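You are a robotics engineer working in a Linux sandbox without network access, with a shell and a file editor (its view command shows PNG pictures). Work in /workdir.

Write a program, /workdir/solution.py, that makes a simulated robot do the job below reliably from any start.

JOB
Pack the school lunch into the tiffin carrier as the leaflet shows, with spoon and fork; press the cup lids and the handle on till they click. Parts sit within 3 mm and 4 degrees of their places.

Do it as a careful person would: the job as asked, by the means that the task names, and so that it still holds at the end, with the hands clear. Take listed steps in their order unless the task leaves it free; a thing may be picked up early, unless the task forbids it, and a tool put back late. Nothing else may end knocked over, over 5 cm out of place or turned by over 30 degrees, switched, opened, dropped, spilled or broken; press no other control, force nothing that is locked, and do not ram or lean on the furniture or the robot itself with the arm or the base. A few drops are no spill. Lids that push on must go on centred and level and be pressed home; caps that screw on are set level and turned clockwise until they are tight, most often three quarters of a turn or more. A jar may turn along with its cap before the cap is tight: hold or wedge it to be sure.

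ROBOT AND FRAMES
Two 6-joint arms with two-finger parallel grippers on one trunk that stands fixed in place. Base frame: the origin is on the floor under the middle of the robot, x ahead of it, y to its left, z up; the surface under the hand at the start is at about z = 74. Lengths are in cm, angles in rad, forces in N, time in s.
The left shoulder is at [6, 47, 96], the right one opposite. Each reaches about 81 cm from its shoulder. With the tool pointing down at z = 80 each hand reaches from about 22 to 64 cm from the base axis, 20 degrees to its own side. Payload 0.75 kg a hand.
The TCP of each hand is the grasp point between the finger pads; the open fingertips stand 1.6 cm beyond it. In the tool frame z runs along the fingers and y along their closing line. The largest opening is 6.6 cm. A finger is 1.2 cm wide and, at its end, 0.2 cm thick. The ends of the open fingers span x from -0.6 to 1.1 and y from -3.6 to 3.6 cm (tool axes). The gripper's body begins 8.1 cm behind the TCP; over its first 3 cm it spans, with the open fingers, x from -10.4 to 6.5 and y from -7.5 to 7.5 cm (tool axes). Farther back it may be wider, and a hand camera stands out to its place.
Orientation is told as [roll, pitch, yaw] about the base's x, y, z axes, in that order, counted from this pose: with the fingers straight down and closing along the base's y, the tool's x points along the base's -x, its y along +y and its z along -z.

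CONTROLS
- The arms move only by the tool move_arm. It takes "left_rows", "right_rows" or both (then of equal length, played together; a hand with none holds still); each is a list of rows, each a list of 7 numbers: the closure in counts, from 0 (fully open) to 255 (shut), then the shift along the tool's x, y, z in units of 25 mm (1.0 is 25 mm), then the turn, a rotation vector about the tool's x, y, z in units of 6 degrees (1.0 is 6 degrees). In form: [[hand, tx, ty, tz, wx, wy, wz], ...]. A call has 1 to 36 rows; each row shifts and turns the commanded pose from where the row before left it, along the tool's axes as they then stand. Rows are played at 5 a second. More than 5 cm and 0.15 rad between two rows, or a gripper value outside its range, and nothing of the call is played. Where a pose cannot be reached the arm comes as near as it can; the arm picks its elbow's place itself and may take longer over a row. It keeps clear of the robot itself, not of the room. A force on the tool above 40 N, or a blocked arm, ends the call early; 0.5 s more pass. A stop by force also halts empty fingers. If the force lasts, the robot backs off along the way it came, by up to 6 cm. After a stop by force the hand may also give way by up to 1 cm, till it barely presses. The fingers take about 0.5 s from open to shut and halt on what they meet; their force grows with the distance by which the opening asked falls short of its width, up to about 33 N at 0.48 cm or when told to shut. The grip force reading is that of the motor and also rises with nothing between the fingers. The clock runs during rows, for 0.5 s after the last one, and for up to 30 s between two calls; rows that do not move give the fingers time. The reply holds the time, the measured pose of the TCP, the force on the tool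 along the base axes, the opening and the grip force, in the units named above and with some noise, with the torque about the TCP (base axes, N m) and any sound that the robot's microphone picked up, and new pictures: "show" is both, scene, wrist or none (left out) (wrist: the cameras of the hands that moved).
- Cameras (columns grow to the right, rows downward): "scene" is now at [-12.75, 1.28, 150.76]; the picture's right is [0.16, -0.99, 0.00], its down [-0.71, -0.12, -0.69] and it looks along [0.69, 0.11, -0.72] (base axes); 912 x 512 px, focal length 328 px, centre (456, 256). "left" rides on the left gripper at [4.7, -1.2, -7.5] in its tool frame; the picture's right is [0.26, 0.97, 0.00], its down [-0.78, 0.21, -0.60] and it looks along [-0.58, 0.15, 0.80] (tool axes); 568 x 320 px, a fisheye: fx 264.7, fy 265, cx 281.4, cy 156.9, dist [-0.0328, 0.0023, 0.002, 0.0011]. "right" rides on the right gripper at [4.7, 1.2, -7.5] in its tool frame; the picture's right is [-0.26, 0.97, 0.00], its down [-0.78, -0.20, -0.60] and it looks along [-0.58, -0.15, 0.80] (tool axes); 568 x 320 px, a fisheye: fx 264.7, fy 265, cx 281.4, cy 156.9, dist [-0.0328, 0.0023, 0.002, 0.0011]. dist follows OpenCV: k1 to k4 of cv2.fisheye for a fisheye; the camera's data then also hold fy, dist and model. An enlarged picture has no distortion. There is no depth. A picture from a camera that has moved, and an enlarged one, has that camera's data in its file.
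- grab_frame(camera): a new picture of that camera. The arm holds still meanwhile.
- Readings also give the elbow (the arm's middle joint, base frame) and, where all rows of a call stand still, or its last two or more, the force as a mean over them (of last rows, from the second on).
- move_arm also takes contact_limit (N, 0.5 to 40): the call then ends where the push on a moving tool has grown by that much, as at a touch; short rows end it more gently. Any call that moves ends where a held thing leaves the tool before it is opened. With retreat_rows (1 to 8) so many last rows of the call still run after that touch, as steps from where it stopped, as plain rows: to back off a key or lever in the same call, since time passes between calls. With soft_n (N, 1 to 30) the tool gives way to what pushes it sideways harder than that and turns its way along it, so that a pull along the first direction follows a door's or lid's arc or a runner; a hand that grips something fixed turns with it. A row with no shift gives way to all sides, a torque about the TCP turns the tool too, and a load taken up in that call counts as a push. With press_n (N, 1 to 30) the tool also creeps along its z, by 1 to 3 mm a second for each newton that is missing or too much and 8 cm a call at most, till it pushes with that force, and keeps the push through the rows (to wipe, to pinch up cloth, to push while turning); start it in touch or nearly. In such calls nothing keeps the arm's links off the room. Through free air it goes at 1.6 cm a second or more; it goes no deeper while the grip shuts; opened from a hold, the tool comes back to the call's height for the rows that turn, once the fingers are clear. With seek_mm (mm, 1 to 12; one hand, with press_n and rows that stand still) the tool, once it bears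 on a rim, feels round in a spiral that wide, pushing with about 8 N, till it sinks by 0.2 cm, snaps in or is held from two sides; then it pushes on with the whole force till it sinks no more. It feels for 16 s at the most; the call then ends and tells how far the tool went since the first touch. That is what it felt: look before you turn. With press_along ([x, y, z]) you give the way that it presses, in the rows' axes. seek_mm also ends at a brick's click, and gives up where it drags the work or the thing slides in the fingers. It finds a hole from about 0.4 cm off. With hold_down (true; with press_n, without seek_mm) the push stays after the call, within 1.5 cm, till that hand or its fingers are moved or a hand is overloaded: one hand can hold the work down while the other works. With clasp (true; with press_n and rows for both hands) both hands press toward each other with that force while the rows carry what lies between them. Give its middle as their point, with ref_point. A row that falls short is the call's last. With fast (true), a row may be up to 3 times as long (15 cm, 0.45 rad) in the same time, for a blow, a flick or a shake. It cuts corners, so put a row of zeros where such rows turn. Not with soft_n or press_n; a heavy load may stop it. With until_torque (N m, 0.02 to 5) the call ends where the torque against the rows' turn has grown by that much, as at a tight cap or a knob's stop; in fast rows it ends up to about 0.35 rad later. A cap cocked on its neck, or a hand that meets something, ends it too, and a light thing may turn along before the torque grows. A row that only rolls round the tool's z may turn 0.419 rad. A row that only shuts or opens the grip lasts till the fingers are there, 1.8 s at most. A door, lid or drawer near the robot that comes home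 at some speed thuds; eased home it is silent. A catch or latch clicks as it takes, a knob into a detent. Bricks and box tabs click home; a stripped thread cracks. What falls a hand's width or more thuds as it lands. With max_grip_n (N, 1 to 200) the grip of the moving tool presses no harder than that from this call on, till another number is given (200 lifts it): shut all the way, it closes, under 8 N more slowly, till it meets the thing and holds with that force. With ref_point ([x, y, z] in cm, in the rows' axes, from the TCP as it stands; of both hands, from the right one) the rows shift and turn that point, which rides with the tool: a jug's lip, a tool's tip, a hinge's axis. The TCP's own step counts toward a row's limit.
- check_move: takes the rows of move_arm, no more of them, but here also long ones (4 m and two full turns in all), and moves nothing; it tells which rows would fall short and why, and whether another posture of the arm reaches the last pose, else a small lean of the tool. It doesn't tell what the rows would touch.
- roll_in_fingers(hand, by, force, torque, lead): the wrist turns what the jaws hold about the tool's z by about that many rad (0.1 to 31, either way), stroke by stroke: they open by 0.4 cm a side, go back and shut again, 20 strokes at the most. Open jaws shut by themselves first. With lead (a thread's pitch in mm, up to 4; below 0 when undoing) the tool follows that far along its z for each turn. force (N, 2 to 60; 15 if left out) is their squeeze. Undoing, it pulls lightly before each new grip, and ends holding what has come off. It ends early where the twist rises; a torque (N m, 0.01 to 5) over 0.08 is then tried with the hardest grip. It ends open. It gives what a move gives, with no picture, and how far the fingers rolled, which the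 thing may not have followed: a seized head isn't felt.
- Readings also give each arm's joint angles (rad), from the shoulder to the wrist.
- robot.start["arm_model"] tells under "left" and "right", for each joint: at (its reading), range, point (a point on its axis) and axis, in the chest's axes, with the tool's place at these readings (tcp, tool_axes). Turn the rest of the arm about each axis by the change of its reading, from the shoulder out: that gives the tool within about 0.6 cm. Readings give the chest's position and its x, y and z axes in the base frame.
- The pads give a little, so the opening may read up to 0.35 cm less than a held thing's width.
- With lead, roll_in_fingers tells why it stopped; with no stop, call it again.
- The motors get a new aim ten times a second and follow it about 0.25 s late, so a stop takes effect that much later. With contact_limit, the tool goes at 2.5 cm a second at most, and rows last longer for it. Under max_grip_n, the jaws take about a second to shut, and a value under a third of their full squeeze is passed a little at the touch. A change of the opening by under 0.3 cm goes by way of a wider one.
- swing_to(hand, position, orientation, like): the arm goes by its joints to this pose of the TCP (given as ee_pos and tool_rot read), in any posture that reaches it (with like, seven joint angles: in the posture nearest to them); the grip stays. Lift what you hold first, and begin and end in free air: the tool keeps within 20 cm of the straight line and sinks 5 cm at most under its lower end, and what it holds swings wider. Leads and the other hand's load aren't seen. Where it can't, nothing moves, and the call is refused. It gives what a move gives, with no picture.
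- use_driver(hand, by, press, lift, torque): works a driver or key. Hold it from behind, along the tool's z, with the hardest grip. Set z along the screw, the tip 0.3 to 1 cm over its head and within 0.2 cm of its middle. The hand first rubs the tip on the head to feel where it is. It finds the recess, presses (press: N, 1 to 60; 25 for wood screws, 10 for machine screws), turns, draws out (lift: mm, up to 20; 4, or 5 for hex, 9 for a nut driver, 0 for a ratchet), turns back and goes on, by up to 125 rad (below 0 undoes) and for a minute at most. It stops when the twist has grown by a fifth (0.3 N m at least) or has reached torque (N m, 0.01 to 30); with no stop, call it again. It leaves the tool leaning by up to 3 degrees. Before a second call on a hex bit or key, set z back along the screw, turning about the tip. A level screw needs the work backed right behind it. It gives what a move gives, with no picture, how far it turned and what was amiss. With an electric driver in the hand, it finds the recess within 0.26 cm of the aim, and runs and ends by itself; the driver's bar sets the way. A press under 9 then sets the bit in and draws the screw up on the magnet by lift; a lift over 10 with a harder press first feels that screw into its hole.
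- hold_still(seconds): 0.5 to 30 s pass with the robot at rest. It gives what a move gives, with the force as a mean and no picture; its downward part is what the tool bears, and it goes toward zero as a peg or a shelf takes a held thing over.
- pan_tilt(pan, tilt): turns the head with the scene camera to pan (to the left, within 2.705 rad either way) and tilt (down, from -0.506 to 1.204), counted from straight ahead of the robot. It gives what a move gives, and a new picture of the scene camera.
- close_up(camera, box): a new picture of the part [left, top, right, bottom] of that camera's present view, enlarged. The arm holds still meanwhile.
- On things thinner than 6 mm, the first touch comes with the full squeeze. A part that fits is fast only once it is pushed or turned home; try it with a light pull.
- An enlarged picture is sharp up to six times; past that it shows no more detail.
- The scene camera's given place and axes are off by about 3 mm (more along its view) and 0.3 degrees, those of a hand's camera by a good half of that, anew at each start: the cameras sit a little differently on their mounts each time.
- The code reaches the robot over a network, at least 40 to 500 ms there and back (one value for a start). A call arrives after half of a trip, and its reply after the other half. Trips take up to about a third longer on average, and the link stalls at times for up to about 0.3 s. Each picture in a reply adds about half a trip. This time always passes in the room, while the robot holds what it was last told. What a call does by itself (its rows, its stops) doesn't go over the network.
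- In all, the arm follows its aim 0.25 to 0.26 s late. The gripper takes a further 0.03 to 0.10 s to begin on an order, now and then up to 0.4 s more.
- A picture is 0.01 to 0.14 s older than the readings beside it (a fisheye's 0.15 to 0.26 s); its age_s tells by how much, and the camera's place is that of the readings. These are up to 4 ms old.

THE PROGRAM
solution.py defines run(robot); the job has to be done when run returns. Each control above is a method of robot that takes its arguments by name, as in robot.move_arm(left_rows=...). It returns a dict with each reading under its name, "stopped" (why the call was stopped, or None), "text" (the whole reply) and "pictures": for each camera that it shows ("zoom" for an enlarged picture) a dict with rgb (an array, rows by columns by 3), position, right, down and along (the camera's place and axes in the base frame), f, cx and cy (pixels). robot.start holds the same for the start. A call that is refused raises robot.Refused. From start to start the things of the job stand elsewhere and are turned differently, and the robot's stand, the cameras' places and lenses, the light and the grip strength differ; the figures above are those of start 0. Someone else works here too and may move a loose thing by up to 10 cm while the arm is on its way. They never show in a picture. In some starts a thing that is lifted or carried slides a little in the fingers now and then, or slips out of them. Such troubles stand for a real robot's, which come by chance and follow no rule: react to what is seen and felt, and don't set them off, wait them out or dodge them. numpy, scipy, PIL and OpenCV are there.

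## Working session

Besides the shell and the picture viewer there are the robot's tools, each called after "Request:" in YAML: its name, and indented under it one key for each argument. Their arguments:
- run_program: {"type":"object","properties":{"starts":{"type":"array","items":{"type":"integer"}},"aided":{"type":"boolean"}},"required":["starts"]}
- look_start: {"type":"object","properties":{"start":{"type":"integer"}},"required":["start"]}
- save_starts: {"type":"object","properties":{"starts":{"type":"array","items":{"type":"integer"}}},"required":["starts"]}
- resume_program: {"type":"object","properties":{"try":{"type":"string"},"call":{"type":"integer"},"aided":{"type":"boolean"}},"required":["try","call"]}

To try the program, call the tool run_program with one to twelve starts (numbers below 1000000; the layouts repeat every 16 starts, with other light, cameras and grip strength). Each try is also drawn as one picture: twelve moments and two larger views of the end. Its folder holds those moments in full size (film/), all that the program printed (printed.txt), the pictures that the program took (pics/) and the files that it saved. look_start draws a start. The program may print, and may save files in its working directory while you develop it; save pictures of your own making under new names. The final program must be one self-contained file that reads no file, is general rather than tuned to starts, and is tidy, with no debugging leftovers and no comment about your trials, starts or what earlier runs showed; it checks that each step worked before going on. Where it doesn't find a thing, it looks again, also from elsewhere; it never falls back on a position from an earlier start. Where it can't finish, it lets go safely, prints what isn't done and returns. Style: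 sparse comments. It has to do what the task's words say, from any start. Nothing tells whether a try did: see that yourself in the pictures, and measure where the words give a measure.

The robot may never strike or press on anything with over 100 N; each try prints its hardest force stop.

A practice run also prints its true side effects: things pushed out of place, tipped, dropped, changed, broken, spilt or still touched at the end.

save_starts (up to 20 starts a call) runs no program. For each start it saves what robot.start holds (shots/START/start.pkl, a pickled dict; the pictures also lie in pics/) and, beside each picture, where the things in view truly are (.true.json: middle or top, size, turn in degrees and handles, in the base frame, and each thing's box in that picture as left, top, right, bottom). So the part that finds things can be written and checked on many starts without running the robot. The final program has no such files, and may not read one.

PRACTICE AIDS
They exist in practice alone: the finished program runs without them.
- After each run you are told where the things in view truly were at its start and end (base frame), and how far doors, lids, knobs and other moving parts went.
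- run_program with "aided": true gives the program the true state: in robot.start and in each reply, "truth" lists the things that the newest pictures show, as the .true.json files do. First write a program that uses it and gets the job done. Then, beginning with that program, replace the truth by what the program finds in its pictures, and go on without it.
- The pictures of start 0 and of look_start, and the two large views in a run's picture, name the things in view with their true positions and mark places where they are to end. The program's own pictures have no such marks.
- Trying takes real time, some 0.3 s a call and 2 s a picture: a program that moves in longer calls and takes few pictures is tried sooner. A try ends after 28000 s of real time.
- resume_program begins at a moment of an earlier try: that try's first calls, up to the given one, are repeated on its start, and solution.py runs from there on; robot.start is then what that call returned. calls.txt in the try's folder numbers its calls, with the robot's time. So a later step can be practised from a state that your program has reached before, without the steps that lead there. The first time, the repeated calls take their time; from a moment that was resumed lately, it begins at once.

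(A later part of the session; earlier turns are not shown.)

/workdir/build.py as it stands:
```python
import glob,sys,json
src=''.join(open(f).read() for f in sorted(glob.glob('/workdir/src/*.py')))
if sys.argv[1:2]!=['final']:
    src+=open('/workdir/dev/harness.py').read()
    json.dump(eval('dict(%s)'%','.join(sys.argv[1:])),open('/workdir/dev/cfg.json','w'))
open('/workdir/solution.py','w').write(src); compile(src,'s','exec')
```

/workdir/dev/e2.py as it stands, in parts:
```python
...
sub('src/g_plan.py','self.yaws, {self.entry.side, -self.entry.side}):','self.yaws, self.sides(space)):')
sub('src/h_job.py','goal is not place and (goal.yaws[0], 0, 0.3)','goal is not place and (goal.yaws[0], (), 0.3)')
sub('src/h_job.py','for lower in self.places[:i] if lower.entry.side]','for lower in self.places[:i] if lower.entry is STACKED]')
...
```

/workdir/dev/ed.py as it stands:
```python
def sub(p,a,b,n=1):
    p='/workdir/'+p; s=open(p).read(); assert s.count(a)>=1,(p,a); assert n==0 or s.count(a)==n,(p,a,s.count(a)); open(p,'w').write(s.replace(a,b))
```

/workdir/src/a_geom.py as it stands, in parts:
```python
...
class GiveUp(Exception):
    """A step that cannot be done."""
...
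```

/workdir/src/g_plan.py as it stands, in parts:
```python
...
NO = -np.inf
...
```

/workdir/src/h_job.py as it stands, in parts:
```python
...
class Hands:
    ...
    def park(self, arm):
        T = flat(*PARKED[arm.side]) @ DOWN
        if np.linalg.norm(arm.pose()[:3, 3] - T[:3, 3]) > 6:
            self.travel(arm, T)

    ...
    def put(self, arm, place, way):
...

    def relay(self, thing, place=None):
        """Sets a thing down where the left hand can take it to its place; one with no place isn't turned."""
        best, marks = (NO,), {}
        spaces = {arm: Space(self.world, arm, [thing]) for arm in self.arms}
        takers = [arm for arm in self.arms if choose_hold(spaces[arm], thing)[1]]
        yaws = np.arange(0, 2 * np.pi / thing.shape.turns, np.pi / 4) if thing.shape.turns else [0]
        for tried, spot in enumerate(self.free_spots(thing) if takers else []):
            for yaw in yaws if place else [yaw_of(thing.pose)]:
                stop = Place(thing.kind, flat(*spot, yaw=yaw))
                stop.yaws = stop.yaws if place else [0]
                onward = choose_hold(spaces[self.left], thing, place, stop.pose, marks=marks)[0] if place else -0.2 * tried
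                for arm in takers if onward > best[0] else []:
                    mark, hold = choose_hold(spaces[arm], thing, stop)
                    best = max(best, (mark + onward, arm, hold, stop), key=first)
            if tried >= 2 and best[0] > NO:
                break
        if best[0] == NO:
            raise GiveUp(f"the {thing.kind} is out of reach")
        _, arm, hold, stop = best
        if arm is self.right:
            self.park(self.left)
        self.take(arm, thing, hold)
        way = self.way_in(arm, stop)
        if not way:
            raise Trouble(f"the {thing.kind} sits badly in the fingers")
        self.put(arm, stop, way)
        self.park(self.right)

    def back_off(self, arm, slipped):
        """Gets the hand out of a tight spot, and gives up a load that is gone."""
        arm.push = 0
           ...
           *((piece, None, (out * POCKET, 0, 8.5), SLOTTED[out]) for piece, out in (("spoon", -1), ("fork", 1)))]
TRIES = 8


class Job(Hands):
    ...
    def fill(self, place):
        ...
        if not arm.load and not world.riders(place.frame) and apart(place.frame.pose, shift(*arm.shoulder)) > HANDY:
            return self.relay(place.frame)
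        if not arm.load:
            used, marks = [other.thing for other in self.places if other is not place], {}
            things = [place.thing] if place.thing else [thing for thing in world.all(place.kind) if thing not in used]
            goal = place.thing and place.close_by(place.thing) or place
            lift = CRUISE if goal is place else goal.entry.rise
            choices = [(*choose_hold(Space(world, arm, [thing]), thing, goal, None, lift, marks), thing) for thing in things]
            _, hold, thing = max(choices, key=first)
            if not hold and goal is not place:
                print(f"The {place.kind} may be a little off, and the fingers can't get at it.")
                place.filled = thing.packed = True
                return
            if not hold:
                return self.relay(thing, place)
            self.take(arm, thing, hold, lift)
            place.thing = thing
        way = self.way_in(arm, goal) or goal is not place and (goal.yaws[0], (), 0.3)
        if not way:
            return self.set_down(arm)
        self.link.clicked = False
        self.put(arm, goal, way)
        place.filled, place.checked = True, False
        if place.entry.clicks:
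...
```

```bash
cd /workdir; cat src/a_geom.py src/c_arm.py
```

```text
"""Packs the tiffin carrier as its leaflet shows. Lengths are in cm, angles in rad; poses are 4 x 4 matrices."""
import copy
import functools
import itertools
import re
from typing import NamedTuple

import cv2
import numpy as np
from numpy.linalg import inv
from scipy.ndimage import binary_erosion
from scipy.optimize import least_squares
from scipy.spatial import ConvexHull, cKDTree
from scipy.spatial.transform import Rotation

TABLE = 74.0
DOWN = np.diag([-1.0, 1.0, -1.0, 1.0])
UP = np.array([0.0, 0.0, 1.0])


class Trouble(Exception):
    """A step that did not work and may be tried again."""


class Stopped(Trouble):
    """A move that the robot ended early."""


class Slipped(Trouble):
    """A load that has left the fingers."""


class GiveUp(Exception):
    """A step that cannot be done."""


def shift(x=0.0, y=0.0, z=0.0):
    T = np.eye(4)
    T[:3, 3] = x, y, z
    return T


def turn(axis, angle):
    T = np.eye(4)
    i, j = (axis + 1) % 3, (axis + 2) % 3
    T[i, i] = T[j, j] = np.cos(angle)
    T[j, i] = np.sin(angle)
    T[i, j] = -T[j, i]
    return T


def twist(x):
    """The pose for a shift and a rotation vector."""
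    T = shift(*x[:3])
    T[:3, :3] = cv2.Rodrigues(np.array(x[3:6], float))[0]
    return T


def untwist(T):
    return np.r_[T[:3, 3], Rotation.from_matrix(T[:3, :3]).as_rotvec()]


def apply(T, points):
    return np.asarray(points, float) @ T[:3, :3].T + T[:3, 3]


def flat(x, y, z=TABLE, yaw=0.0):
    return shift(x, y, z) @ turn(2, yaw)


def yaw_of(T):
    return np.arctan2(T[1, 0], T[0, 0])


def lean_of(T):
    return np.arccos(np.clip(T[2, 2], -1, 1))


def level(T):
    return flat(*T[:3, 3], yaw_of(T))


def wrap(angle, period=2 * np.pi):
    return (angle + period / 2) % period - period / 2


def unit(v):
    return v / (np.linalg.norm(v, axis=-1, keepdims=True) + 1e-12)


def apart(A, B):
    return np.linalg.norm(A[:2, 3] - B[:2, 3])


def first(items):
    return items[0]


def between(A, B, step=1.0, angle=0.08):
    """Poses on the straight way from A (left out) to B."""
    x = untwist(inv(A) @ B)
    n = int(max(np.linalg.norm(x[:3]) / step, np.linalg.norm(x[3:]) / angle)) + 1
    return [A @ twist(x * i / n) for i in range(1, n)] + [B]


# ---------------------------------------------------------------- arms

DEAD_BAND = np.array([4.0, 12.5, 6.5, 1.5, 1.5, 5.0]) * 1e-3
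GIVE = np.array([6.0, 2.05, 2.3, 10.0, 9.3, 10.0]) * 1e-5
STICK = np.array([1.3, 2.0, 3.0, 1.0, 1.0, 1.5]) * 1e-3


class Link:
    """The robot, with its newest readings, and whether something has clicked."""

    def __init__(self, robot):
        self.robot = robot
        self.now = robot.start
        self.clicked = False

    def call(self, name, **arguments):
        try:
            reply = getattr(self.robot, name)(**arguments)
        except self.robot.Refused as why:
            raise Trouble(f"{name} was refused: {why}")
        if "left_ee_pos" in reply:
            self.now = reply
        self.clicked |= bool(re.search("click|snap", str(reply.get("heard"))))
        return reply


class Arm:
    # The likely size of an arm's errors: joint zeros, base shift and tilt, camera shift and turn.
    spread = np.r_[0.04, 0.02, 0.02, 0.07, 0.07, 0.07, 1.2, 1.2, 0.6, 0.004, 0.004, 1e-5, [0.17] * 3, [0.003] * 3]
    likely = 0

    def __init__(self, link, side):
        self.link, self.side = link, side
        self.sign = 1 if side == "right" else -1
        model = link.now["arm_model"][side]
        points = np.array(model["point"])
        self.shoulder = points[1] + link.now["chest position"]
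        self.upper = np.linalg.norm(points[3] - points[1])
        self.fore = np.linalg.norm(points[5] - points[3])
        self.hand = np.linalg.norm(model["tcp"] - points[5])
        reach = points[3] - points[1]
        self.crook = np.arccos(reach[2] / self.upper) - model["at"][1]
        self.limits = np.delete(model["range"], 2, 0)
        self.mount = inv(self.read_pose()) @ camera_pose(link.now["pictures"][side])
        self.errors = np.zeros(len(self.spread))
        self.nudge = np.eye(4)
        self.gain = None
        self.aim = self.read_pose()
        self.aim_known = False
        self.slack = np.zeros(6)
        self.bias = np.array([0, -0.0025, 0.001, 0, 0, 0])
        self.band = DEAD_BAND.copy()
        self.goal = self.read_joints()
        self.closure = 0
        self.load = None
        self.grip = None
        self.hold = None
        self.way_out = []
        self.push = 0.0
        self.push_point = (0, 0, TIP)

    def reading(self, name):
        return self.link.now[f"{self.side}_{name}"]

    @property
    def gap(self):
        return self.reading("finger_gap")

    def read_pose(self):
        T = shift(*self.reading("ee_pos"))
        T[:3, :3] = Rotation.from_euler("xyz", self.reading("tool_rot")).as_matrix()
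        return T @ DOWN

    def read_joints(self):
        q = np.delete(self.reading("joint angles"), 2)
        fine = self.solve(self.read_pose())
        return fine if fine is not None and np.abs(fine - q).max() < 0.02 else q

    def chain(self, q):
        """Elbow, wrist and tool frames for these joint angles."""
        s = self.sign
        elbow = shift(*self.shoulder) @ turn(2, s * q[0]) @ turn(1, q[1] + self.crook) @ shift(z=self.upper)
        wrist = elbow @ turn(1, q[2] - self.crook) @ shift(z=self.fore) @ turn(2, s * q[3])
        return elbow, wrist, wrist @ turn(1, q[4]) @ turn(2, s * q[5]) @ shift(z=self.hand)

    def solve(self, T):
        w = T[:3, 3] - T[:3, 2] * self.hand - self.shoulder
        cos = (w @ w - self.upper ** 2 - self.fore ** 2) / (2 * self.upper * self.fore)
        if abs(cos) >= 1:
            return None
        bend, waist = np.arccos(cos), np.arctan2(w[1], w[0])
        rise = np.arctan2(np.hypot(w[0], w[1]), w[2]) - np.arctan2(self.fore * np.sin(bend), self.upper + self.fore * cos)
        M = (turn(2, waist) @ turn(1, rise + bend)).T @ T
        return np.array([self.sign * waist, rise - self.crook, bend + self.crook, self.sign * np.arctan2(M[1, 2], M[0, 2]),
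                         np.arccos(np.clip(M[2, 2], -1, 1)), self.sign * np.arctan2(M[2, 1], -M[2, 0])])

    def base(self, errors):
        return self.nudge @ shift(*self.shoulder) @ twist(errors[6:12]) @ shift(*-self.shoulder)

    def pose(self, q=None, errors=None):
        """Where the tool truly is."""
        q = self.read_joints() if q is None else q
        errors = self.errors if errors is None else errors
        return self.base(errors) @ self.chain(q + errors[:6])[2]

    def eye(self, errors=None):
        return self.mount @ twist((self.errors if errors is None else errors)[12:])

    def camera(self, q, errors):
        return self.pose(q, errors) @ self.eye(errors)

    def solid(self, gap=None, pieces=None):
        return hand_solid(self.sign, round(self.gap if gap is None else gap, 1), pieces)

    def body(self):
        """The solids that make up the arm, and their poses."""
        q = self.read_joints()
        elbow, wrist, _ = (self.base(self.errors) @ T for T in self.chain(q + self.errors[:6]))
        return [(UPPER_ARM, elbow), (FOREARM, wrist), (self.solid(), self.pose(q))]

    def joints(self, T, bend=0.3):
        """Joint readings that put the tool truly at T; None if that is out of easy reach."""
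        q = self.solve(inv(self.base(self.errors)) @ T)
        if q is None:
            return None
        q = q - self.errors[:6]
        inside = (q > self.limits[:, 0] + 0.08).all() and (q < self.limits[:, 1] - 0.08).all()
        return q if inside and q[2] - self.crook > bend and 0.2 < q[4] < 2.05 and abs(q[3]) < 1.9 else None

    def carrying(self, pose):
        """The tool's pose that has the load at this pose; at the end of the arm's reach the load leans a little."""
        pivot, axis = shift(*pose[:3, 3]), unit(np.cross(pose[:3, 3] - self.shoulder, UP))
        for lean in np.arange(0, 0.12, 0.01):
            T = pivot @ twist(np.r_[0, 0, 0, lean * axis]) @ inv(pivot) @ pose @ inv(self.grip)
            if self.joints(T) is not None:
                return T
        raise Trouble(f"the {self.load.kind} can't be brought to where it should go")

    def levers(self, q, point=(0, 0, 0)):
        """How each joint moves and turns a point of the tool (6 x 6), and the arm's frames."""
        elbow, wrist, tool = frames = self.chain(q)
        pitch = wrist[:3, 1]
        axes = np.array([UP * self.sign, elbow[:3, 1], elbow[:3, 1], wrist[:3, 2] * self.sign, pitch, tool[:3, 2] * self.sign])
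        arms = apply(tool, point) - [self.shoulder, self.shoulder, elbow[:3, 3], *[wrist[:3, 3]] * 3]
        return np.vstack([np.cross(axes, arms).T, axes.T]), frames

    def sag(self, q):
        """How far the joints give way under the arm's weight, its load and the push that it is to give."""
        moves, (elbow, wrist, _) = self.levers(q, (-0.7, 0, -10))
        upper, fore = np.hypot(*(elbow[:2, 3] - self.shoulder[:2])), np.hypot(*(wrist[:2, 3] - elbow[:2, 3]))
        torque = -9.8 * moves[2] + [0, 12.7 * upper * np.sign(q[1] + self.crook) + 4.8 * fore, 4.8 * fore, 0, 0, 0]
        if self.load:
            torque -= self.load.shape.weight * self.levers(q, self.grip[:3, 3])[0][2]
        if self.push:
            torque += self.push * self.levers(q, self.push_point)[0][2]
        return GIVE * torque

    def send(self, poses, rest=1, **options):
        aims = [self.aim]
        for T in poses:
            aims += between(aims[-1], T, 4.8, 0.145)
        aims += aims[-1:] * rest
        for i in range(0, len(aims) - 1, 36):
            part = aims[i:i + 37]
            steps = [untwist(inv(A) @ B) / np.repeat([2.5, np.radians(6)], 3) for A, B in zip(part, part[1:])]
            reply = self.link.call("move_arm", **{f"{self.side}_rows": [[self.closure, *map(float, x)] for x in steps]}, **options)
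            self.aim = part[-1]
            if reply["stopped"]:
                self.forget_aim()
                slipped = re.search("slip|left the|leaves", reply["stopped"])
                raise (Slipped if slipped else Stopped)(f"the {self.side} arm was stopped: {reply['stopped']}")

    def forget_aim(self):
        self.goal = self.read_joints()
        self.slack[:] = 0
        self.aim = self.chain(self.goal - self.sag(self.goal))[2]
        self.aim_known = False

    def command(self, q):
        """The pose to ask for so that the joints come to rest at q, in spite of sag and friction."""
        self.slack = np.clip(self.slack + (q - self.goal) / 0.001, -1, 1)
        self.goal = q
        return self.chain(q - self.sag(q) + self.bias + self.slack * self.band)[2]

    def learn(self, driven):
        """Updates sag and friction from where the joints that were driven through free air came to rest."""
        short = np.clip(self.goal - self.read_joints(), -0.008, 0.008) * driven * (np.abs(self.slack) > 0.9)
        self.bias += short * [0.1, 0.4, 0.3, 0.03, 0.05, 0.03]
        self.band = np.clip(self.band + short * self.slack * [0.15, 0.15, 0.15, 0.03, 0.03, 0.05], DEAD_BAND / 2, DEAD_BAND * 2)

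    def follow(self, path, speed=3.0, free=True):
        """Plays a path of joint angles, at about `speed` cm a row, with an easy start and end."""
        self.goal = self.read_joints()
        path = np.array([self.goal, *path])
        tools = [self.chain(q)[2] for q in path]
        steps = np.array([untwist(inv(A) @ B) for A, B in zip(tools, tools[1:])])
        cost = np.max([np.linalg.norm(steps[:, :3], axis=1) / speed,
                       np.linalg.norm(steps[:, 3:], axis=1) / np.minimum(0.11, 0.05 * speed),
                       np.abs(np.diff(path, axis=0)).max(1) / 0.15], axis=0)
        along = np.r_[0, np.cumsum(cost + 1e-6)]
        n = int(along[-1] + (1.5 if along[-1] > 1 else 0)) + 1
        pace = np.minimum(np.minimum(np.arange(n), np.arange(n)[::-1]) * 0.45 + 0.4, 1)
        marks = np.cumsum(pace) / pace.sum() * along[-1]
        knots = np.column_stack([np.interp(marks, along, column) for column in path.T])
        self.send([self.command(q) for q in knots], rest=2)
        if free:
            if np.linalg.norm(self.miss(self.pose(path[-1]))[:3]) > 1.4:
                raise Trouble(f"the {self.side} arm is held up by something")
            self.learn(np.abs(path[-1] - path[0]) > 0.004)

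    def line(self, T, start=None):
        start = self.pose() if start is None else start
        path = [self.joints(P, 0.15) for P in between(start, T)]
        if any(q is None for q in path) or np.abs(np.diff([self.joints(start, 0.1), *path], axis=0)).max() > 0.6:
            raise Trouble("a straight move is out of reach")
        return path

    def move(self, T, speed=1.5, free=True):
        self.follow(self.line(T), speed, free)

    def miss(self, T, point=(0, 0, 0)):
        now = self.pose()
        return np.r_[apply(T, point) - apply(now, point), untwist(T @ inv(now))[3:]]

    def settle(self, T, point=(0, 0, 0), close=0.09, height=0.15, lean=0.02, yaw=0.02, tries=6):
        """Corrects by the readings till the tool's `point` is where T has it; joints that stick are moved only at need."""
        room = np.array([close, close, height, lean, lean, yaw])
        for attempt in range(tries + 1):
            miss = self.miss(T, point) / room
            if max(np.hypot(*miss[:2]), *np.abs(miss[2:])) < 1:
                return True
            if attempt == tries:
                return False
            q = self.read_joints()
            moves = self.levers(q + self.errors[:6], point)[0] / room[:, None]
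            choices = []
            for used in itertools.product((False, True), repeat=6):
                part = moves * used
                step = np.linalg.solve(part.T @ part + np.eye(6), part.T @ miss)
                cost = np.sum((miss - part @ step) ** 2) + np.sum((part * STICK) ** 2)
                choices.append((cost + (0 if any(used) else 1e9), used, step))
            _, used, step = min(choices, key=lambda choice: choice[0])
            self.slack, self.goal = np.where(used, np.sign(step), self.slack / 2), q + step
            self.send([self.command(self.goal)])
            self.learn(used)

    def anchor(self):
        """In free air: gives the arm a known aim again."""
        if not self.aim_known:
            self.swing(self.goal)

    def swing(self, q):
        self.goal = q
        self.slack[:] = 0
        self.aim = self.chain(q - self.sag(q))[2]
        rpy = Rotation.from_matrix((self.aim @ DOWN)[:3, :3]).as_euler("xyz")
        self.link.call("swing_to", hand=self.side, position=self.aim[:3, 3].tolist(), orientation=rpy.tolist(),
                       like=np.insert(q, 2, 0).tolist())
        self.aim_known = True

    def open(self, gap=FULL_GAP):
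        self.closure = int(np.clip(round(255 * (1 - gap / FULL_GAP)), 0, 255))
        self.send([], rest=2)

    def shut(self, force):
        self.closure = 255
        self.send([], rest=4, max_grip_n=force)


def camera_pose(picture):
    u, _, v = np.linalg.svd(np.column_stack([picture[k] for k in ("right", "down", "along")]))
    T = shift(*picture["position"])
    T[:3, :3] = u @ v
    return T
```

```bash
cd /workdir/dev; cat > /tmp/e1.py <<'EOF'
from ed import sub
sub('src/h_job.py','''    def relay(self, thing, place=None):
        """Sets a thing down where the left hand can take it to its place; one with no place isn't turned."""
        best, marks = (NO,), {}''','''    def relay(self, thing, place=None, direct=NO):
        """Sets a thing down where the left hand can take it to its place, unless the direct way has the better mark.
        A thing with no place isn't turned."""
        best, marks = (direct,), {}''')
sub('src/h_job.py','''            if tried >= 2 and best[0] > NO:
                break
        if best[0] == NO:
            raise GiveUp(f"the {thing.kind} is out of reach")
''','''            if tried >= 2 and best[0] > NO:
                break
        if best[0] == NO:
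            raise GiveUp(f"the {thing.kind} is out of reach")
        if best[0] == direct:
            return False
''')
sub('src/h_job.py','''        self.put(arm, stop, way)
        self.park(self.right)

''','''        self.put(arm, stop, way)
        self.park(self.right)
        return True

''')
sub('src/h_job.py','''            _, hold, thing = max(choices, key=first)
''','''            mark, hold, thing = max(choices, key=first)
''')
sub('src/h_job.py','''            if not hold:
                return self.relay(thing, place)
''','''            if mark < POOR and goal is place and self.relay(thing, place, mark):
                return
''')
sub('src/h_job.py','''TRIES = 8
''','''TRIES = 8
POOR = -1.9
''')
EOF
python3 /tmp/e1.py 2>&1 || PYTHONPATH=. python3 /tmp/e1.py; cd ..; python3 build.py cpu=4000; cat dev/harness.py | head -150
```

```text
Traceback (most recent call last):
  File "/tmp/e1.py", line 1, in <module>
    from ed import sub
ModuleNotFoundError: No module named 'ed'


# ================================================================ development harness
import json, os, pickle, time, traceback, sys, builtins
from PIL import Image
np.set_printoptions(linewidth=200, suppress=True, precision=2)
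CFG = json.load(open('/workdir/dev/cfg.json'))
class D: n=0; t=0; pic=0; job=None; log=[]; truth={}; f=None; base=0; ck=0
def say(*a):
    D.f.write('%4d %6.1f ' % (D.n, D.t) + ' '.join(str(x) for x in a) + '\n'); D.f.flush()
def print(*a): say('PRINT',*a); builtins.print(*a)
class Rec:
    def __init__(s, robot): s.r=robot; s.start=robot.start; s.Refused=robot.Refused
    def __getattr__(s, name):
        def f(**k):
            r=getattr(s.r,name)(**k); D.n+=1; D.t=r.get('t',D.t)
            D.log.append((D.n,name,k,{a:b for a,b in r.items() if a not in('pictures','truth')}))
            if r.get('truth'): D.truth=r['truth']
            odd=[l for l in r['text'].splitlines() if not l.startswith(('t:','left_','right_','chest','head pan','left joints','right joints')) and 'times; it has' not in l and l.strip() and l!='taken']
            if r.get('stopped') or odd: say('REPLY',name,r.get('stopped'),' / '.join(odd)[:400])
            return r
        return f
def fmt(T): x=untwist(T); return '[%.2f %.2f %.2f | %.1f %.1f %.1f]'%(*x[:3],*np.degrees(x[3:]))
def overlay(view,things,others,margin=45):
    im=np.clip(cv2.cvtColor(view.hsv,cv2.COLOR_HSV2RGB)*255,0,255).astype(np.uint8); allp=[]
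    for t in things:
        m=view.outline(t,others)
        if len(m)==0: continue
        P,u,n=view.normals(t.pose,m); o,s=view.peaks(u,n,m[:,9:],3); ok=((s>.2)&(abs(o)<np.maximum(1.1,.06*view.f/view.depth(P))[:,None])).any(1); allp.append(u)
        for p,g in zip(u,ok): im[int(p[1]+.5),int(p[0]+.5):int(p[0]+.5)+2]=(0,255,0) if g else (255,0,255)
    if allp and view.size[0]>900:
        u=np.vstack(allp); a=max(int(u[:,0].min())-margin,0); im=im[:,a:int(u[:,0].max())+margin]
    return np.pad(im,((0,max(0,512-im.shape[0])),(0,0),(0,0)))[:512]
def wrap_method(cls,name,before=None,after=None):
    old=getattr(cls,name)
    def new(self,*a,**k):
        c=before(self,*a,**k) if before else None
        r=old(self,*a,**k)
        if after: after(self,r,c,*a,**k)
        return r
    setattr(cls,name,new)
class P(pickle.Pickler):
    def persistent_id(s,o):
        if isinstance(o,Shape): return ('shape',[k for k,v in SHAPES.items() if v is o][0])
        if isinstance(o,Solid): return ('solid',o.planes,o.corners)
        if isinstance(o,(Grip,Entry)): return ('tuple',type(o).__name__,tuple(o))
        if isinstance(o,type) and o.__name__ in globals() and globals()[o.__name__] is o and o.__module__==Job.__module__: return ('cls',o.__name__)
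def _prefit(w,arm,views,groups,*a,**k):
    if CFG.get('dump',1):
        P(open('f%04d.pkl'%D.n,'wb'),protocol=1).dump(dict(side=arm.side,views=[dict(call=v.call,state=v.state,blockers=v.blockers,owner=v.owner) for v in views],groups=groups,things=w.things,a=a,truth=D.truth,tool=arm.pose()))
def _fit(w,r,c,arm,views,groups,*a,**k):
    D.pic+=1; name='f%04d'%D.n
    Image.fromarray(np.hstack([overlay(v,[t for g in groups for t in g.things],w.things) for v in views])).save(name+'.jpg',quality=88)
    G=groups if len(groups)<7 else [g for g in groups if g.count>=25 and (g.support<.45 or np.abs(g.errors[:2]).max()>.25)]
    say('  fit',name,'cam',fmt(twist(views[0].owner.errors)),*['%s %.2f/%d %s'%(g.things[0].kind,g.support,g.count,fmt(twist(g.errors))) for g in G])
wrap_method(World,'fit',_prefit,_fit)
wrap_method(View,'__init__',lambda v,*a,**k:setattr(v,'call',D.n))
def _settle(arm,r,n0,T,point=(0,0,0),**k):
    m=arm.miss(T,point); say('  settle',r,D.n-n0,'[%.2f %.2f %.2f | %.1f %.1f %.1f]'%(*m[:3],*np.degrees(m[3:])))
wrap_method(Arm,'settle',lambda *a,**k:D.n,_settle)
def _move(arm,r,c,T,*a,**k):
    m=arm.miss(T); say('  move z%.1f'%(T[2,3]-TABLE),'[%.2f %.2f %.2f | %.1f %.1f %.1f]'%(*m[:3],*np.degrees(m[3:])),'F',arm.reading('force'))
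wrap_method(Arm,'move',None,_move)
wrap_method(Arm,'send',None,lambda arm,r,c,*a,**k:arm.push and say('  push',arm.push,arm.pose()[:3,3],'F',arm.reading('force'),'gap',arm.gap))
wrap_method(Arm,'shut',None,lambda arm,r,c,*a:say('  shut',arm.gap,arm.reading('finger_force')))
wrap_method(Hands,'take',lambda j,arm,t,h,*a:say('TAKE',arm.side,t.kind,t.pose[:3,3],'lean %.0f w %.1f/%.1f'%(np.degrees(np.pi-lean_of(h.tool)),h.width,h.wide)),lambda j,r,c,arm,t,h,*a:say('  grip off',fmt(arm.grip@h.tool),'gap',arm.gap))
wrap_method(Hands,'put',lambda j,arm,p,w:say('PUT',arm.load.kind,p.pose[:3,3],'way %.2f'%w[0],w[1],w[2]))
wrap_method(Hands,'lower',None,lambda j,r,c,arm,p,w,ab,aside:say('  lower',r,aside))
def _inspect(j,r,c,arm,p):
    say('PLACED',p.kind,p.filled,'try',p.tries)
def _err(pl,r,c,t):
    if sys._getframe(2).f_code.co_name in('holds','lower') and sys._getframe(3).f_code.co_name!='inspect': say('  error',t.kind,(inv(pl.pose)@t.pose)[:3,3],'aside %.2f h %.2f lean %.1f yaw %.1f'%(*r[:2],*np.degrees(r[2:])))
wrap_method(Place,'error',None,_err)
wrap_method(Job,'inspect',None,_inspect)
wrap_method(World,'find_again',lambda w,t,v:t.pose,lambda w,r,c,t,v:say('FIND',t.kind,r,c[:3,3],'->',t.pose[:3,3]))
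TN={'tiffin carrier frame':'frame','tiffin carrier lid':'lid','boiled egg half':'egg','sweet rice fritter':'fritter','tiffin spoon':'spoon','tiffin fork':'fork','carrier handle':'handle'}
def tell_truth(job):
    if not D.truth: return
    T=D.truth; F=[t for t in T if 'frame' in t['name']]
    if not F: return
    f=job.world.frame(); F=F[0]; y0=yaw_of(f.pose); y=y0+wrap(np.radians(F['yaw'])-y0,np.pi); Q=inv(flat(*F['centre'][:2],TABLE,y)); o=['frame %s yaw %.1f tilt %.1f mine %s %.1f'%(F['centre'],F['yaw'],F['tilt'],f.pose[:2,3],np.degrees(y0))]
    T=sorted([t for t in T if t is not F and np.hypot(*apply(Q,t['centre'])[:2])<9],key=lambda t:-t['centre'][2])
    for t in T[:6]:
        o.append('%s %s z%s yaw %.0f tilt %.0f'%(TN.get(t['name'],t['name']),apply(Q,t['centre'])[:2],np.array(t['foot_top_z'])-TABLE,np.degrees(wrap(np.radians(t['yaw'])-y)),t['tilt']))
    say('TRUTH',' | '.join(o))
def checkpoint(job):
    tell_truth(job)
    rob,w=job.link.robot,job.world; job.link.robot=None; now=job.link.now; job.link.now={k:v for k,v in now.items() if k!='pictures'}
    keep=w.whole.hsv,w.whole.lab,w.whole.filled; w.whole.hsv=w.whole.lab=w.whole.filled=None
    P(open('ck_%d.pkl'%D.n,'wb'),protocol=1).dump((job,D.n)); job.link.robot=rob; job.link.now=now; w.whole.hsv,w.whole.lab,w.whole.filled=keep
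    pickle.dump(D.log,open('log.pkl','wb'))
    say('CHECKPOINT',D.n,'done',sum(p.filled for p in job.places),'cpu %.0f'%time.process_time(),time.strftime('%H:%M'),'MB',__import__('resource').getrusage(0).ru_maxrss//1024)
def restore(path):
    class U(pickle.Unpickler):
        def persistent_load(s,p):
            if p[0]=='solid': o=Solid.__new__(Solid); o.planes,o.corners=p[1:]; return o
            return SHAPES[p[1]] if p[0]=='shape' else globals()[p[1]](*p[2]) if p[0]=='tuple' else globals()[p[1]]
    return U(open(path,'rb')).load()
def _begin(j,r,c):
    for a in j.arms: say('calib',a.side,np.degrees(a.errors[:6]),a.errors[6:9],a.errors[12:15])
    say('wall %.1f'%j.world.wall,' '.join('%s(%.1f,%.1f,%.0f)'%(t.kind,*t.pose[:2,3],np.degrees(yaw_of(t.pose))) for t in j.world.things))
wrap_method(Job,'begin',None,_begin)
wrap_method(World,'survey',None,lambda w,r,c,v:(any(map(w.lacking,COUNTS)) or D.n<8) and say('survey lacking',[k for k in COUNTS if w.lacking(k)],'cpu %.0f'%time.process_time(),' '.join('%s %.2f'%(t.kind[:4],t.score) for t in w.things)))
def run(robot):
    D.f=open('log.txt','w'); rec=Rec(robot); job=None
    try:
        try:
            if CFG.get('resume') and robot.start['t']>0:
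                job,D.n=restore(CFG['resume']); job.link.robot=rec; job.link.now=robot.start
                if CFG.get('script'): exec(open(CFG['script']).read(),{**globals(),'job':job})
            else:
                job=Job(rec); job.begin()
                job.places=[p for p in job.places if p.kind not in CFG.get('skip',())]
                checkpoint(job); job.prepare()
            while job.next_place() and job.places.index(job.next_place())<CFG.get('stop',99) and time.process_time()<CFG.get('cpu',1500):
                job.pack(job.next_place()); checkpoint(job)
        except (Trouble,GiveUp) as why: print('Stopping:',why)
        if CFG.get('stop',99)>90: job.finish()
        print('left:',[p.kind for p in job.places if not p.filled])
        if D.truth: job.world.scene(apply(job.world.frame().pose,UP*10),3); tell_truth(job)
    except BaseException:
        say(traceback.format_exc()[-1500:]); builtins.print(traceback.format_exc()[-300:])
    pickle.dump(D.log,open('log.pkl','wb'))
```

Request:
run_program:
  starts: [0,11,7]
  aided: true

```text
start 0: the program ran to its end; ended at 1185 s after 691 calls; force stops 0; side effects: none; picture: runs/021_start0/film.png
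truly, at the start (base frame, cm): tiffin carrier frame middle [52.9, 22.5, 83.8], turned -90.0 degrees; noodle tin middle [58.3, 38.6, 76.8], turned 89.0 degrees; plain tin middle [59.6, 55.2, 76.8], turned 147.0 degrees; divided tin middle [57.4, 5.4, 76.8], turned 107.0 degrees; tiffin carrier lid middle [52.3, -9.4, 75.4], turned 86.0 degrees; boiled egg half middle [42.3, 47.2, 75.3], turned -154.0 degrees; boiled egg half middle [42.4, 39.2, 75.3], turned 56.0 degrees; sweet rice fritter middle [40.0, 62.6, 75.4], turned 105.0 degrees; sweet rice fritter middle [41.2, 20.4, 75.4], turned 0.0 degrees; sweet rice fritter middle [46.5, 58.2, 75.4], turned -89.0 degrees; sweet rice fritter middle [30.4, 59.8, 75.4], turned -15.0 degrees; stew cup middle [42.8, 11.4, 75.5], turned 167.0 degrees; sauce cup middle [45.2, 4.6, 75.5], turned 92.0 degrees; tiffin spoon middle [31.1, -9.3, 81.1], turned -105.0 degrees; tiffin fork middle [37.3, -11.0, 81.1], turned -105.0 degrees; carrier handle middle [33.8, 23.4, 76.4], turned -90.0 degrees
truly, at the end (base frame, cm): tiffin carrier frame middle [52.9, 22.5, 83.8], turned -90.0 degrees; noodle tin middle [52.9, 22.4, 77.2], turned 167.0 degrees; plain tin middle [52.8, 22.4, 82.2], turned 72.0 degrees; divided tin middle [52.9, 22.4, 87.2], turned 90.0 degrees; tiffin carrier lid middle [52.9, 22.4, 90.8], turned 135.0 degrees; tiffin spoon middle [52.8, 30.0, 89.0], turned -90.0 degrees; tiffin fork middle [52.6, 15.0, 89.0], turned -90.0 degrees; carrier handle middle [52.9, 22.5, 94.7], turned 89.0 degrees; fine-holed die middle [34.4, -33.9, 76.3], turned 90.0 degrees; threaded spindle middle [34.4, -50.0, 79.6], turned 90.0 degrees; wide-holed die middle [34.4, -42.1, 76.3], turned 90.0 degrees; star die middle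 [34.4, -25.7, 76.3], turned 90.0 degrees; wooden die board middle [34.4, -37.5, 75.8], turned -90.0 degrees; brass thumb nut middle [42.4, -31.5, 74.7], turned 90.0 degrees; rice dough roll middle [45.9, -22.0, 77.1], turned 90.0 degrees; three-legged press stand middle [53.9, -37.5, 78.7], turned -90.0 degrees
left: []

start 11: the program ran to its end; ended at 121 s after 29 calls; force stops 0; side effects: none; picture: runs/021_start11/film.png
truly, at the start (base frame, cm): tiffin carrier frame middle [57.5, 23.2, 83.8], turned -92.0 degrees; noodle tin middle [62.2, 40.3, 76.8], turned 90.0 degrees; plain tin middle [61.4, 55.1, 76.8], turned 99.0 degrees; divided tin middle [62.7, 5.8, 76.8], turned 106.0 degrees; tiffin carrier lid middle [63.3, -11.4, 75.4], turned 94.0 degrees; boiled egg half middle [37.3, 16.8, 75.0], turned -161.0 degrees; boiled egg half middle [70.5, 21.0, 75.0], turned -76.0 degrees; sweet rice fritter middle [41.8, 44.2, 75.8], turned -158.0 degrees; sweet rice fritter middle [45.8, 36.0, 75.9], turned -96.0 degrees; sweet rice fritter middle [46.4, 61.5, 75.4], turned -128.0 degrees; sweet rice fritter middle [52.1, 37.7, 75.4], turned -31.0 degrees; stew cup middle [36.8, 28.7, 75.5], turned 113.0 degrees; sauce cup middle [39.9, -14.4, 75.5], turned 29.0 degrees; tiffin spoon middle [37.3, -6.7, 81.1], turned -95.0 degrees; tiffin fork middle [43.7, -7.3, 81.1], turned -95.0 degrees; carrier handle middle [44.2, 19.7, 76.4], turned 90.0 degrees
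truly, at the end (base frame, cm): tiffin carrier frame middle [57.5, 23.2, 83.8], turned -92.0 degrees; noodle tin middle [62.2, 40.3, 76.8], turned 90.0 degrees; plain tin middle [61.4, 55.1, 76.8], turned 99.0 degrees; divided tin middle [62.7, 5.8, 76.8], turned 106.0 degrees; tiffin carrier lid middle [63.3, -11.4, 75.4], turned 94.0 degrees; boiled egg half middle [37.3, 16.8, 75.0], turned -161.0 degrees; boiled egg half middle [70.5, 21.0, 75.0], turned -76.0 degrees; sweet rice fritter middle [41.8, 44.2, 75.8], turned -158.0 degrees; sweet rice fritter middle [45.8, 36.0, 75.9], turned -96.0 degrees; sweet rice fritter middle [46.4, 61.5, 75.4], turned -128.0 degrees; sweet rice fritter middle [52.1, 37.7, 75.4], turned -31.0 degrees; stew cup middle [36.8, 28.7, 75.5], turned 113.0 degrees; sauce cup middle [39.9, -14.4, 75.5], turned 29.0 degrees; tiffin spoon middle [37.3, -6.7, 81.1], turned -95.0 degrees; tiffin fork middle [43.7, -7.3, 81.1], turned -95.0 degrees; carrier handle middle [44.2, 19.7, 76.4], turned 90.0 degrees
Stopping: the egg is out of reach
left: ['noodle tin', 'egg', 'egg', 'plain tin', 'sauce cup', 'stew cup', 'cup lid', 'cup lid', 'divided tin', 'fritter', 'fritter', 'fritter', 'fritter', 'lid', 'handle', 'spoon', 'fork']

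start 7: the program ran to its end; ended at 120 s after 29 calls; force stops 0; side effects: none; picture: runs/021_start7/film.png
truly, at the start (base frame, cm): tiffin carrier frame middle [54.1, 22.6, 83.8], turned -89.0 degrees; noodle tin middle [55.5, 39.5, 76.8], turned 85.0 degrees; plain tin middle [59.5, 53.3, 76.8], turned 89.0 degrees; divided tin middle [57.9, 5.5, 76.8], turned 110.0 degrees; tiffin carrier lid middle [61.2, -11.2, 75.4], turned 89.0 degrees; boiled egg half middle [34.4, 48.6, 75.3], turned -99.0 degrees; boiled egg half middle [33.1, 32.4, 75.0], turned -26.0 degrees; sweet rice fritter middle [28.7, 46.9, 75.4], turned 178.0 degrees; sweet rice fritter middle [34.8, 20.1, 75.4], turned 14.0 degrees; sweet rice fritter middle [48.9, 58.4, 75.4], turned 64.0 degrees; sweet rice fritter middle [40.9, 45.0, 75.8], turned -60.0 degrees; stew cup middle [42.0, 8.7, 75.5], turned 61.0 degrees; sauce cup middle [34.3, -17.3, 75.5], turned -151.0 degrees; tiffin spoon middle [30.8, -9.6, 81.1], turned -89.0 degrees; tiffin fork middle [37.2, -9.5, 81.1], turned -89.0 degrees; carrier handle middle [43.9, 21.6, 76.4], turned -85.0 degrees
truly, at the end (base frame, cm): tiffin carrier frame middle [59.2, 19.2, 83.8], turned -91.0 degrees; noodle tin middle [55.5, 39.5, 76.8], turned 85.0 degrees; plain tin middle [59.5, 53.3, 76.8], turned 89.0 degrees; divided tin middle [57.9, 5.5, 76.8], turned 110.0 degrees; tiffin carrier lid middle [61.2, -11.2, 75.4], turned 89.0 degrees; boiled egg half middle [34.4, 48.6, 75.3], turned -99.0 degrees; boiled egg half middle [33.1, 32.4, 75.0], turned -26.0 degrees; sweet rice fritter middle [28.7, 46.9, 75.4], turned 178.0 degrees; sweet rice fritter middle [34.8, 20.1, 75.4], turned 14.0 degrees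; sweet rice fritter middle [48.9, 58.4, 75.4], turned 64.0 degrees; sweet rice fritter middle [40.9, 45.0, 75.8], turned -60.0 degrees; stew cup middle [42.0, 8.7, 75.5], turned 61.0 degrees; sauce cup middle [34.3, -17.3, 75.5], turned -151.0 degrees; tiffin spoon middle [30.8, -9.6, 81.1], turned -89.0 degrees; tiffin fork middle [37.2, -9.5, 81.1], turned -89.0 degrees; carrier handle middle [43.9, 21.6, 76.4], turned -85.0 degrees
Stopping: the handle is out of reach
left: ['noodle tin', 'egg', 'egg', 'plain tin', 'sauce cup', 'stew cup', 'cup lid', 'cup lid', 'divided tin', 'fritter', 'fritter', 'fritter', 'fritter', 'lid', 'handle', 'spoon', 'fork']
```

```bash
cd /workdir; grep -E "TAKE|PLACED|PRINT|REPLY|TRUTH|FIND|CHECKP" runs/021_start0/log.txt | cut -c1-330 | grep -v "^.\{12\}TRUTH" | head -90; grep TRUTH runs/021_start0/log.txt | cut -c1-520 | sed -n '3,4p;8,9p;14,40p'
```

```text
  27   86.3 CHECKPOINT 27 done 0 cpu 56 19:54 MB 503
  27   86.3 TAKE left noodle tin [58.24 38.17 73.94] lean 0 w 0.3/2.1
  56  154.1 PLACED noodle tin True try 1
  56  154.1 CHECKPOINT 56 done 1 cpu 66 19:56 MB 503
  56  154.1 TAKE left egg [42.3  47.01 74.21] lean 6 w 5.1/6.6
  83  205.8 PLACED egg True try 1
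  83  205.8 CHECKPOINT 83 done 2 cpu 82 19:57 MB 503
  83  205.8 TAKE left egg [42.23 38.97 74.32] lean 10 w 5.1/6.6
 114  259.9 PLACED egg True try 1
 114  259.9 CHECKPOINT 114 done 3 cpu 90 19:59 MB 503
 114  259.9 TAKE left plain tin [59.62 55.24 74.  ] lean 0 w 0.3/2.1
 149  313.8 PLACED plain tin True try 1
 149  313.8 CHECKPOINT 149 done 4 cpu 98 20:00 MB 503
 149  313.8 TAKE left sauce cup [44.88  4.07 74.  ] lean 21 w 4.4/6.2
 182  358.6 PLACED sauce cup True try 1
 182  358.6 CHECKPOINT 182 done 5 cpu 107 20:01 MB 503
 182  358.6 TAKE left stew cup [42.4  10.85 74.  ] lean 8 w 4.4/6.2
 210  405.3 PLACED stew cup True try 1
 210  405.3 CHECKPOINT 210 done 6 cpu 120 20:02 MB 503
 210  405.3 TAKE left cup lid [31.96  8.83 74.  ] lean 14 w 5.0/6.6
 255  478.0 REPLY move_arm None heard: snap
 263  485.7 PLACED cup lid True try 1
 263  485.7 CHECKPOINT 263 done 6 cpu 140 20:05 MB 503
 263  485.7 TAKE left closed cup [52.96 18.99 80.22] lean 20 w 5.0/6.6
 288  513.2 PLACED sauce cup True try 2
 288  513.2 CHECKPOINT 288 done 7 cpu 145 20:06 MB 503
 288  513.2 TAKE left cup lid [31.24 -0.54 74.  ] lean 8 w 5.0/6.6
 315  557.8 REPLY move_arm None heard: snap
 321  563.4 PLACED cup lid True try 1
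 321  563.4 CHECKPOINT 321 done 8 cpu 155 20:07 MB 503
 321  563.4 TAKE left divided tin [56.94  4.8  74.  ] lean 30 w 0.3/2.1
 355  605.7 PLACED divided tin True try 1
 355  605.7 CHECKPOINT 355 done 9 cpu 160 20:09 MB 503
 355  605.7 TAKE left fritter [46.24 57.82 74.09] lean 8 w 3.3/5.1
 387  677.1 PLACED fritter False try 1
 387  677.1 CHECKPOINT 387 done 9 cpu 194 20:10 MB 503
 387  677.1 TAKE left fritter [55.   19.39 85.25] lean 22 w 3.1/3.7
 411  714.6 PLACED fritter True try 2
 411  714.6 CHECKPOINT 411 done 10 cpu 204 20:11 MB 503
 411  714.6 TAKE left fritter [40.6  19.94 74.19] lean 15 w 3.3/5.1
 438  773.2 PLACED fritter True try 1
 438  773.2 CHECKPOINT 438 done 11 cpu 232 20:12 MB 503
 438  773.2 TAKE left fritter [30.   59.38 74.22] lean 15 w 3.3/5.1
 467  831.1 PLACED fritter True try 1
 467  831.1 CHECKPOINT 467 done 12 cpu 254 20:14 MB 503
 467  831.1 TAKE left fritter [39.98 62.46 73.84] lean 30 w 3.5/5.2
 491  898.1 CHECKPOINT 491 done 12 cpu 305 20:16 MB 503
 491  898.1 TAKE left fritter [51. 53. 74.] lean 8 w 3.3/5.1
 521  954.6 PLACED fritter True try 2
 521  954.6 CHECKPOINT 521 done 13 cpu 332 20:18 MB 503
 522  964.7 TAKE right lid [ 51.99 -10.03  74.  ] lean 15 w 2.6/4.4
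 545  998.4 CHECKPOINT 545 done 13 cpu 340 20:19 MB 503
 545  998.4 TAKE left lid [37.  2. 74.] lean 0 w 2.6/4.4
 572 1032.0 PLACED lid True try 2
 572 1032.0 CHECKPOINT 572 done 14 cpu 345 20:20 MB 503
 572 1032.0 TAKE left handle [33.46 23.01 74.  ] lean 0 w 1.6/3.4
 598 1067.5 REPLY move_arm None heard: snap
 604 1073.0 PLACED handle True try 1
 604 1073.0 CHECKPOINT 604 done 15 cpu 350 20:22 MB 503
 604 1073.0 TAKE left spoon [30.54 -9.62 74.61] lean 30 w 2.8/4.6
 643 1126.8 PLACED spoon True try 1
 643 1126.8 CHECKPOINT 643 done 16 cpu 355 20:23 MB 503
 643 1126.8 TAKE left fork [ 36.85 -11.4   74.6 ] lean 45 w 0.2/2.0
 689 1180.4 PLACED fork True try 1
 689 1180.4 CHECKPOINT 689 done 17 cpu 360 20:25 MB 503
 690 1185.1 PRINT left: []
  83  205.8 TRUTH frame [52.9, 22.5, 83.8] yaw -90.0 tilt 0.0 mine [52.69 22.05] -90.0 | egg [0.  2.5] z[3.2 5.1] yaw 0 tilt 0 | noodle tin [0. 0.] z[0.4 6. ] yaw -102 tilt 0
 114  259.9 TRUTH frame [52.9, 22.5, 83.8] yaw -90.0 tilt 0.0 mine [52.67 22.02] -90.4 | egg [0.  2.5] z[3.2 5.1] yaw 0 tilt 0 | egg [ 0.1 -2.5] z[3.2 5.1] yaw -180 tilt 0 | noodle tin [0. 0.] z[0.4 6. ] yaw -102 tilt 0
 263  485.7 TRUTH frame [52.9, 22.5, 83.8] yaw -90.0 tilt 0.0 mine [52.65 22.01] -90.6 | plain tin [ 0.2 -0.1] z[ 5.4 11. ] yaw 161 tilt 0 | stew cup [-2.5  0. ] z[6.2 9.3] yaw 25 tilt 0 | sauce cup [3.1 0.4] z[6.2 9.3] yaw 145 tilt 0 | egg [0.3 2.4] z[3.2 5.1] yaw -2 tilt 0 | egg [ 0.2 -2.6] z[3.2 5.1] yaw 178 tilt 0 | noodle tin [0.1 0. ] z[0.4 6. ] yaw -103 tilt 0
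 288  513.2 TRUTH frame [52.9, 22.5, 83.8] yaw -90.0 tilt 0.0 mine [52.64 22.02] -90.6 | plain tin [ 0.2 -0.1] z[ 5.4 11. ] yaw 161 tilt 0 | stew cup [-2.5  0. ] z[6.2 9.3] yaw 25 tilt 0 | sauce cup [ 2.8 -0.1] z[6.2 9.3] yaw 145 tilt 0 | egg [0.3 2.4] z[3.2 5.1] yaw -2 tilt 0 | egg [ 0.2 -2.6] z[3.2 5.1] yaw 178 tilt 0 | noodle tin [0.1 0. ] z[0.4 6. ] yaw -103 tilt 0
 438  773.2 TRUTH frame [52.9, 22.5, 83.8] yaw -90.0 tilt 0.0 mine [52.67 22.02] -90.4 | divided tin [ 0.1 -0.1] z[10.4 16. ] yaw -180 tilt 0 | fritter [-2.2  2.2] z[11.2 14.1] yaw 79 tilt 0 | fritter [2.2 2.3] z[11.2 14.1] yaw 172 tilt 0 | plain tin [ 0.  -0.1] z[ 5.4 11. ] yaw 162 tilt 0 | stew cup [-2.7 -0.2] z[6.2 9.3] yaw 26 tilt 0 | sauce cup [ 2.7 -0.2] z[6.2 9.3] yaw 145 tilt 0
 467  831.1 TRUTH frame [52.9, 22.5, 83.8] yaw -90.0 tilt 0.0 mine [52.66 22.01] -90.5 | divided tin [ 0.1 -0.1] z[10.4 16. ] yaw -180 tilt 0 | fritter [-2.2  2.2] z[11.2 14.1] yaw 79 tilt 0 | fritter [2.2 2.3] z[11.2 14.1] yaw 172 tilt 0 | fritter [ 2.2 -2.1] z[11.2 14.1] yaw -177 tilt 0 | plain tin [ 0.  -0.1] z[ 5.4 11. ] yaw 162 tilt 0 | stew cup [-2.7 -0.2] z[6.2 9.3] yaw 26 tilt 0
 491  898.1 TRUTH frame [52.9, 22.5, 83.8] yaw -90.0 tilt 0.0 mine [52.9  22.05] -90.0 | divided tin [ 0.1 -0.1] z[10.4 16. ] yaw -180 tilt 0 | fritter [-2.2  2.2] z[11.2 14.1] yaw 79 tilt 0 | fritter [2.2 2.3] z[11.2 14.1] yaw 172 tilt 0 | fritter [ 2.2 -2.1] z[11.2 14.1] yaw -177 tilt 0 | plain tin [ 0.  -0.1] z[ 5.4 11. ] yaw 162 tilt 0 | stew cup [-2.7 -0.2] z[6.2 9.3] yaw 26 tilt 0
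 521  954.6 TRUTH frame [52.9, 22.5, 83.8] yaw -90.0 tilt 0.0 mine [52.66 22.02] -90.6 | divided tin [ 0.1 -0.1] z[10.4 16. ] yaw -180 tilt 0 | fritter [-2.1 -2.3] z[11.2 14.1] yaw -164 tilt 0 | fritter [-2.2  2.2] z[11.2 14.1] yaw 79 tilt 0 | fritter [2.2 2.3] z[11.2 14.1] yaw 172 tilt 0 | fritter [ 2.2 -2.1] z[11.2 14.1] yaw -177 tilt 0 | plain tin [ 0.  -0.1] z[ 5.4 11. ] yaw 162 tilt 0
 545  998.4 TRUTH frame [52.9, 22.5, 83.8] yaw -90.0 tilt 0.0 mine [52.89 22.06] -90.3 | divided tin [ 0.1 -0.1] z[10.4 16. ] yaw -180 tilt 0 | fritter [-2.1 -2.3] z[11.2 14.1] yaw -164 tilt 0 | fritter [-2.2  2.2] z[11.2 14.1] yaw 79 tilt 0 | fritter [2.2 2.3] z[11.2 14.1] yaw 172 tilt 0 | fritter [ 2.2 -2.1] z[11.2 14.1] yaw -177 tilt 0 | plain tin [ 0.  -0.1] z[ 5.4 11. ] yaw 162 tilt 0
 572 1032.0 TRUTH frame [52.9, 22.5, 83.8] yaw -90.0 tilt 0.0 mine [52.65 22.01] -90.6 | lid [0.1 0.1] z[15.4 18.2] yaw -134 tilt 0 | divided tin [0.1 0. ] z[10.4 16. ] yaw -180 tilt 0 | fritter [-2.1 -2.2] z[11.2 14.1] yaw -164 tilt 0 | fritter [-2.2  2.2] z[11.2 14.1] yaw 79 tilt 0 | fritter [2.2 2.3] z[11.2 14.1] yaw 172 tilt 0 | fritter [ 2.2 -2.1] z[11.2 14.1] yaw -177 tilt 0
 604 1073.0 TRUTH frame [52.9, 22.5, 83.8] yaw -90.0 tilt 0.0 mine [52.66 22.01] -90.7 | handle [0. 0.] z[18.3 23.1] yaw 179 tilt 0 | lid [0.1 0.1] z[15.4 18.2] yaw -134 tilt 0 | divided tin [0.1 0. ] z[10.4 16. ] yaw -180 tilt 0 | fritter [-2.1 -2.2] z[11.2 14.1] yaw -164 tilt 0 | fritter [-2.2  2.2] z[11.2 14.1] yaw 79 tilt 0 | fritter [2.2 2.3] z[11.2 14.1] yaw 172 tilt 0
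 643 1126.8 TRUTH frame [52.9, 22.5, 83.8] yaw -90.0 tilt 0.0 mine [52.62 22.  ] -90.5 | handle [0. 0.] z[18.3 23.1] yaw 179 tilt 0 | lid [0.1 0.1] z[15.4 18.2] yaw -134 tilt 0 | spoon [-7.5 -0.1] z[ 8.5 21.5] yaw 0 tilt 0 | divided tin [0.1 0. ] z[10.4 16. ] yaw -180 tilt 0 | fritter [-2.1 -2.2] z[11.2 14.1] yaw -164 tilt 0 | fritter [-2.2  2.2] z[11.2 14.1] yaw 79 tilt 0
 689 1180.4 TRUTH frame [52.9, 22.5, 83.8] yaw -90.0 tilt 0.0 mine [52.63 22.01] -90.8 | handle [0. 0.] z[18.3 23.1] yaw 179 tilt 0 | lid [0.1 0. ] z[15.4 18.2] yaw -135 tilt 0 | spoon [-7.5 -0.1] z[ 8.5 21.5] yaw 0 tilt 0 | fork [ 7.5 -0.3] z[ 8.5 21.6] yaw 0 tilt 3 | divided tin [0.1 0. ] z[10.4 16. ] yaw -180 tilt 0 | fritter [-2.1 -2.2] z[11.2 14.1] yaw -165 tilt 0
 691 1185.1 TRUTH frame [52.9, 22.5, 83.8] yaw -90.0 tilt 0.0 mine [52.63 22.01] -90.8 | handle [0. 0.] z[18.3 23.1] yaw 179 tilt 0 | lid [0.1 0. ] z[15.4 18.2] yaw -135 tilt 0 | spoon [-7.5 -0.1] z[ 8.5 21.5] yaw 0 tilt 0 | fork [ 7.5 -0.3] z[ 8.5 21.6] yaw 0 tilt 3 | divided tin [0.1 0. ] z[10.4 16. ] yaw -180 tilt 0 | fritter [-2.1 -2.2] z[11.2 14.1] yaw -165 tilt 0
```

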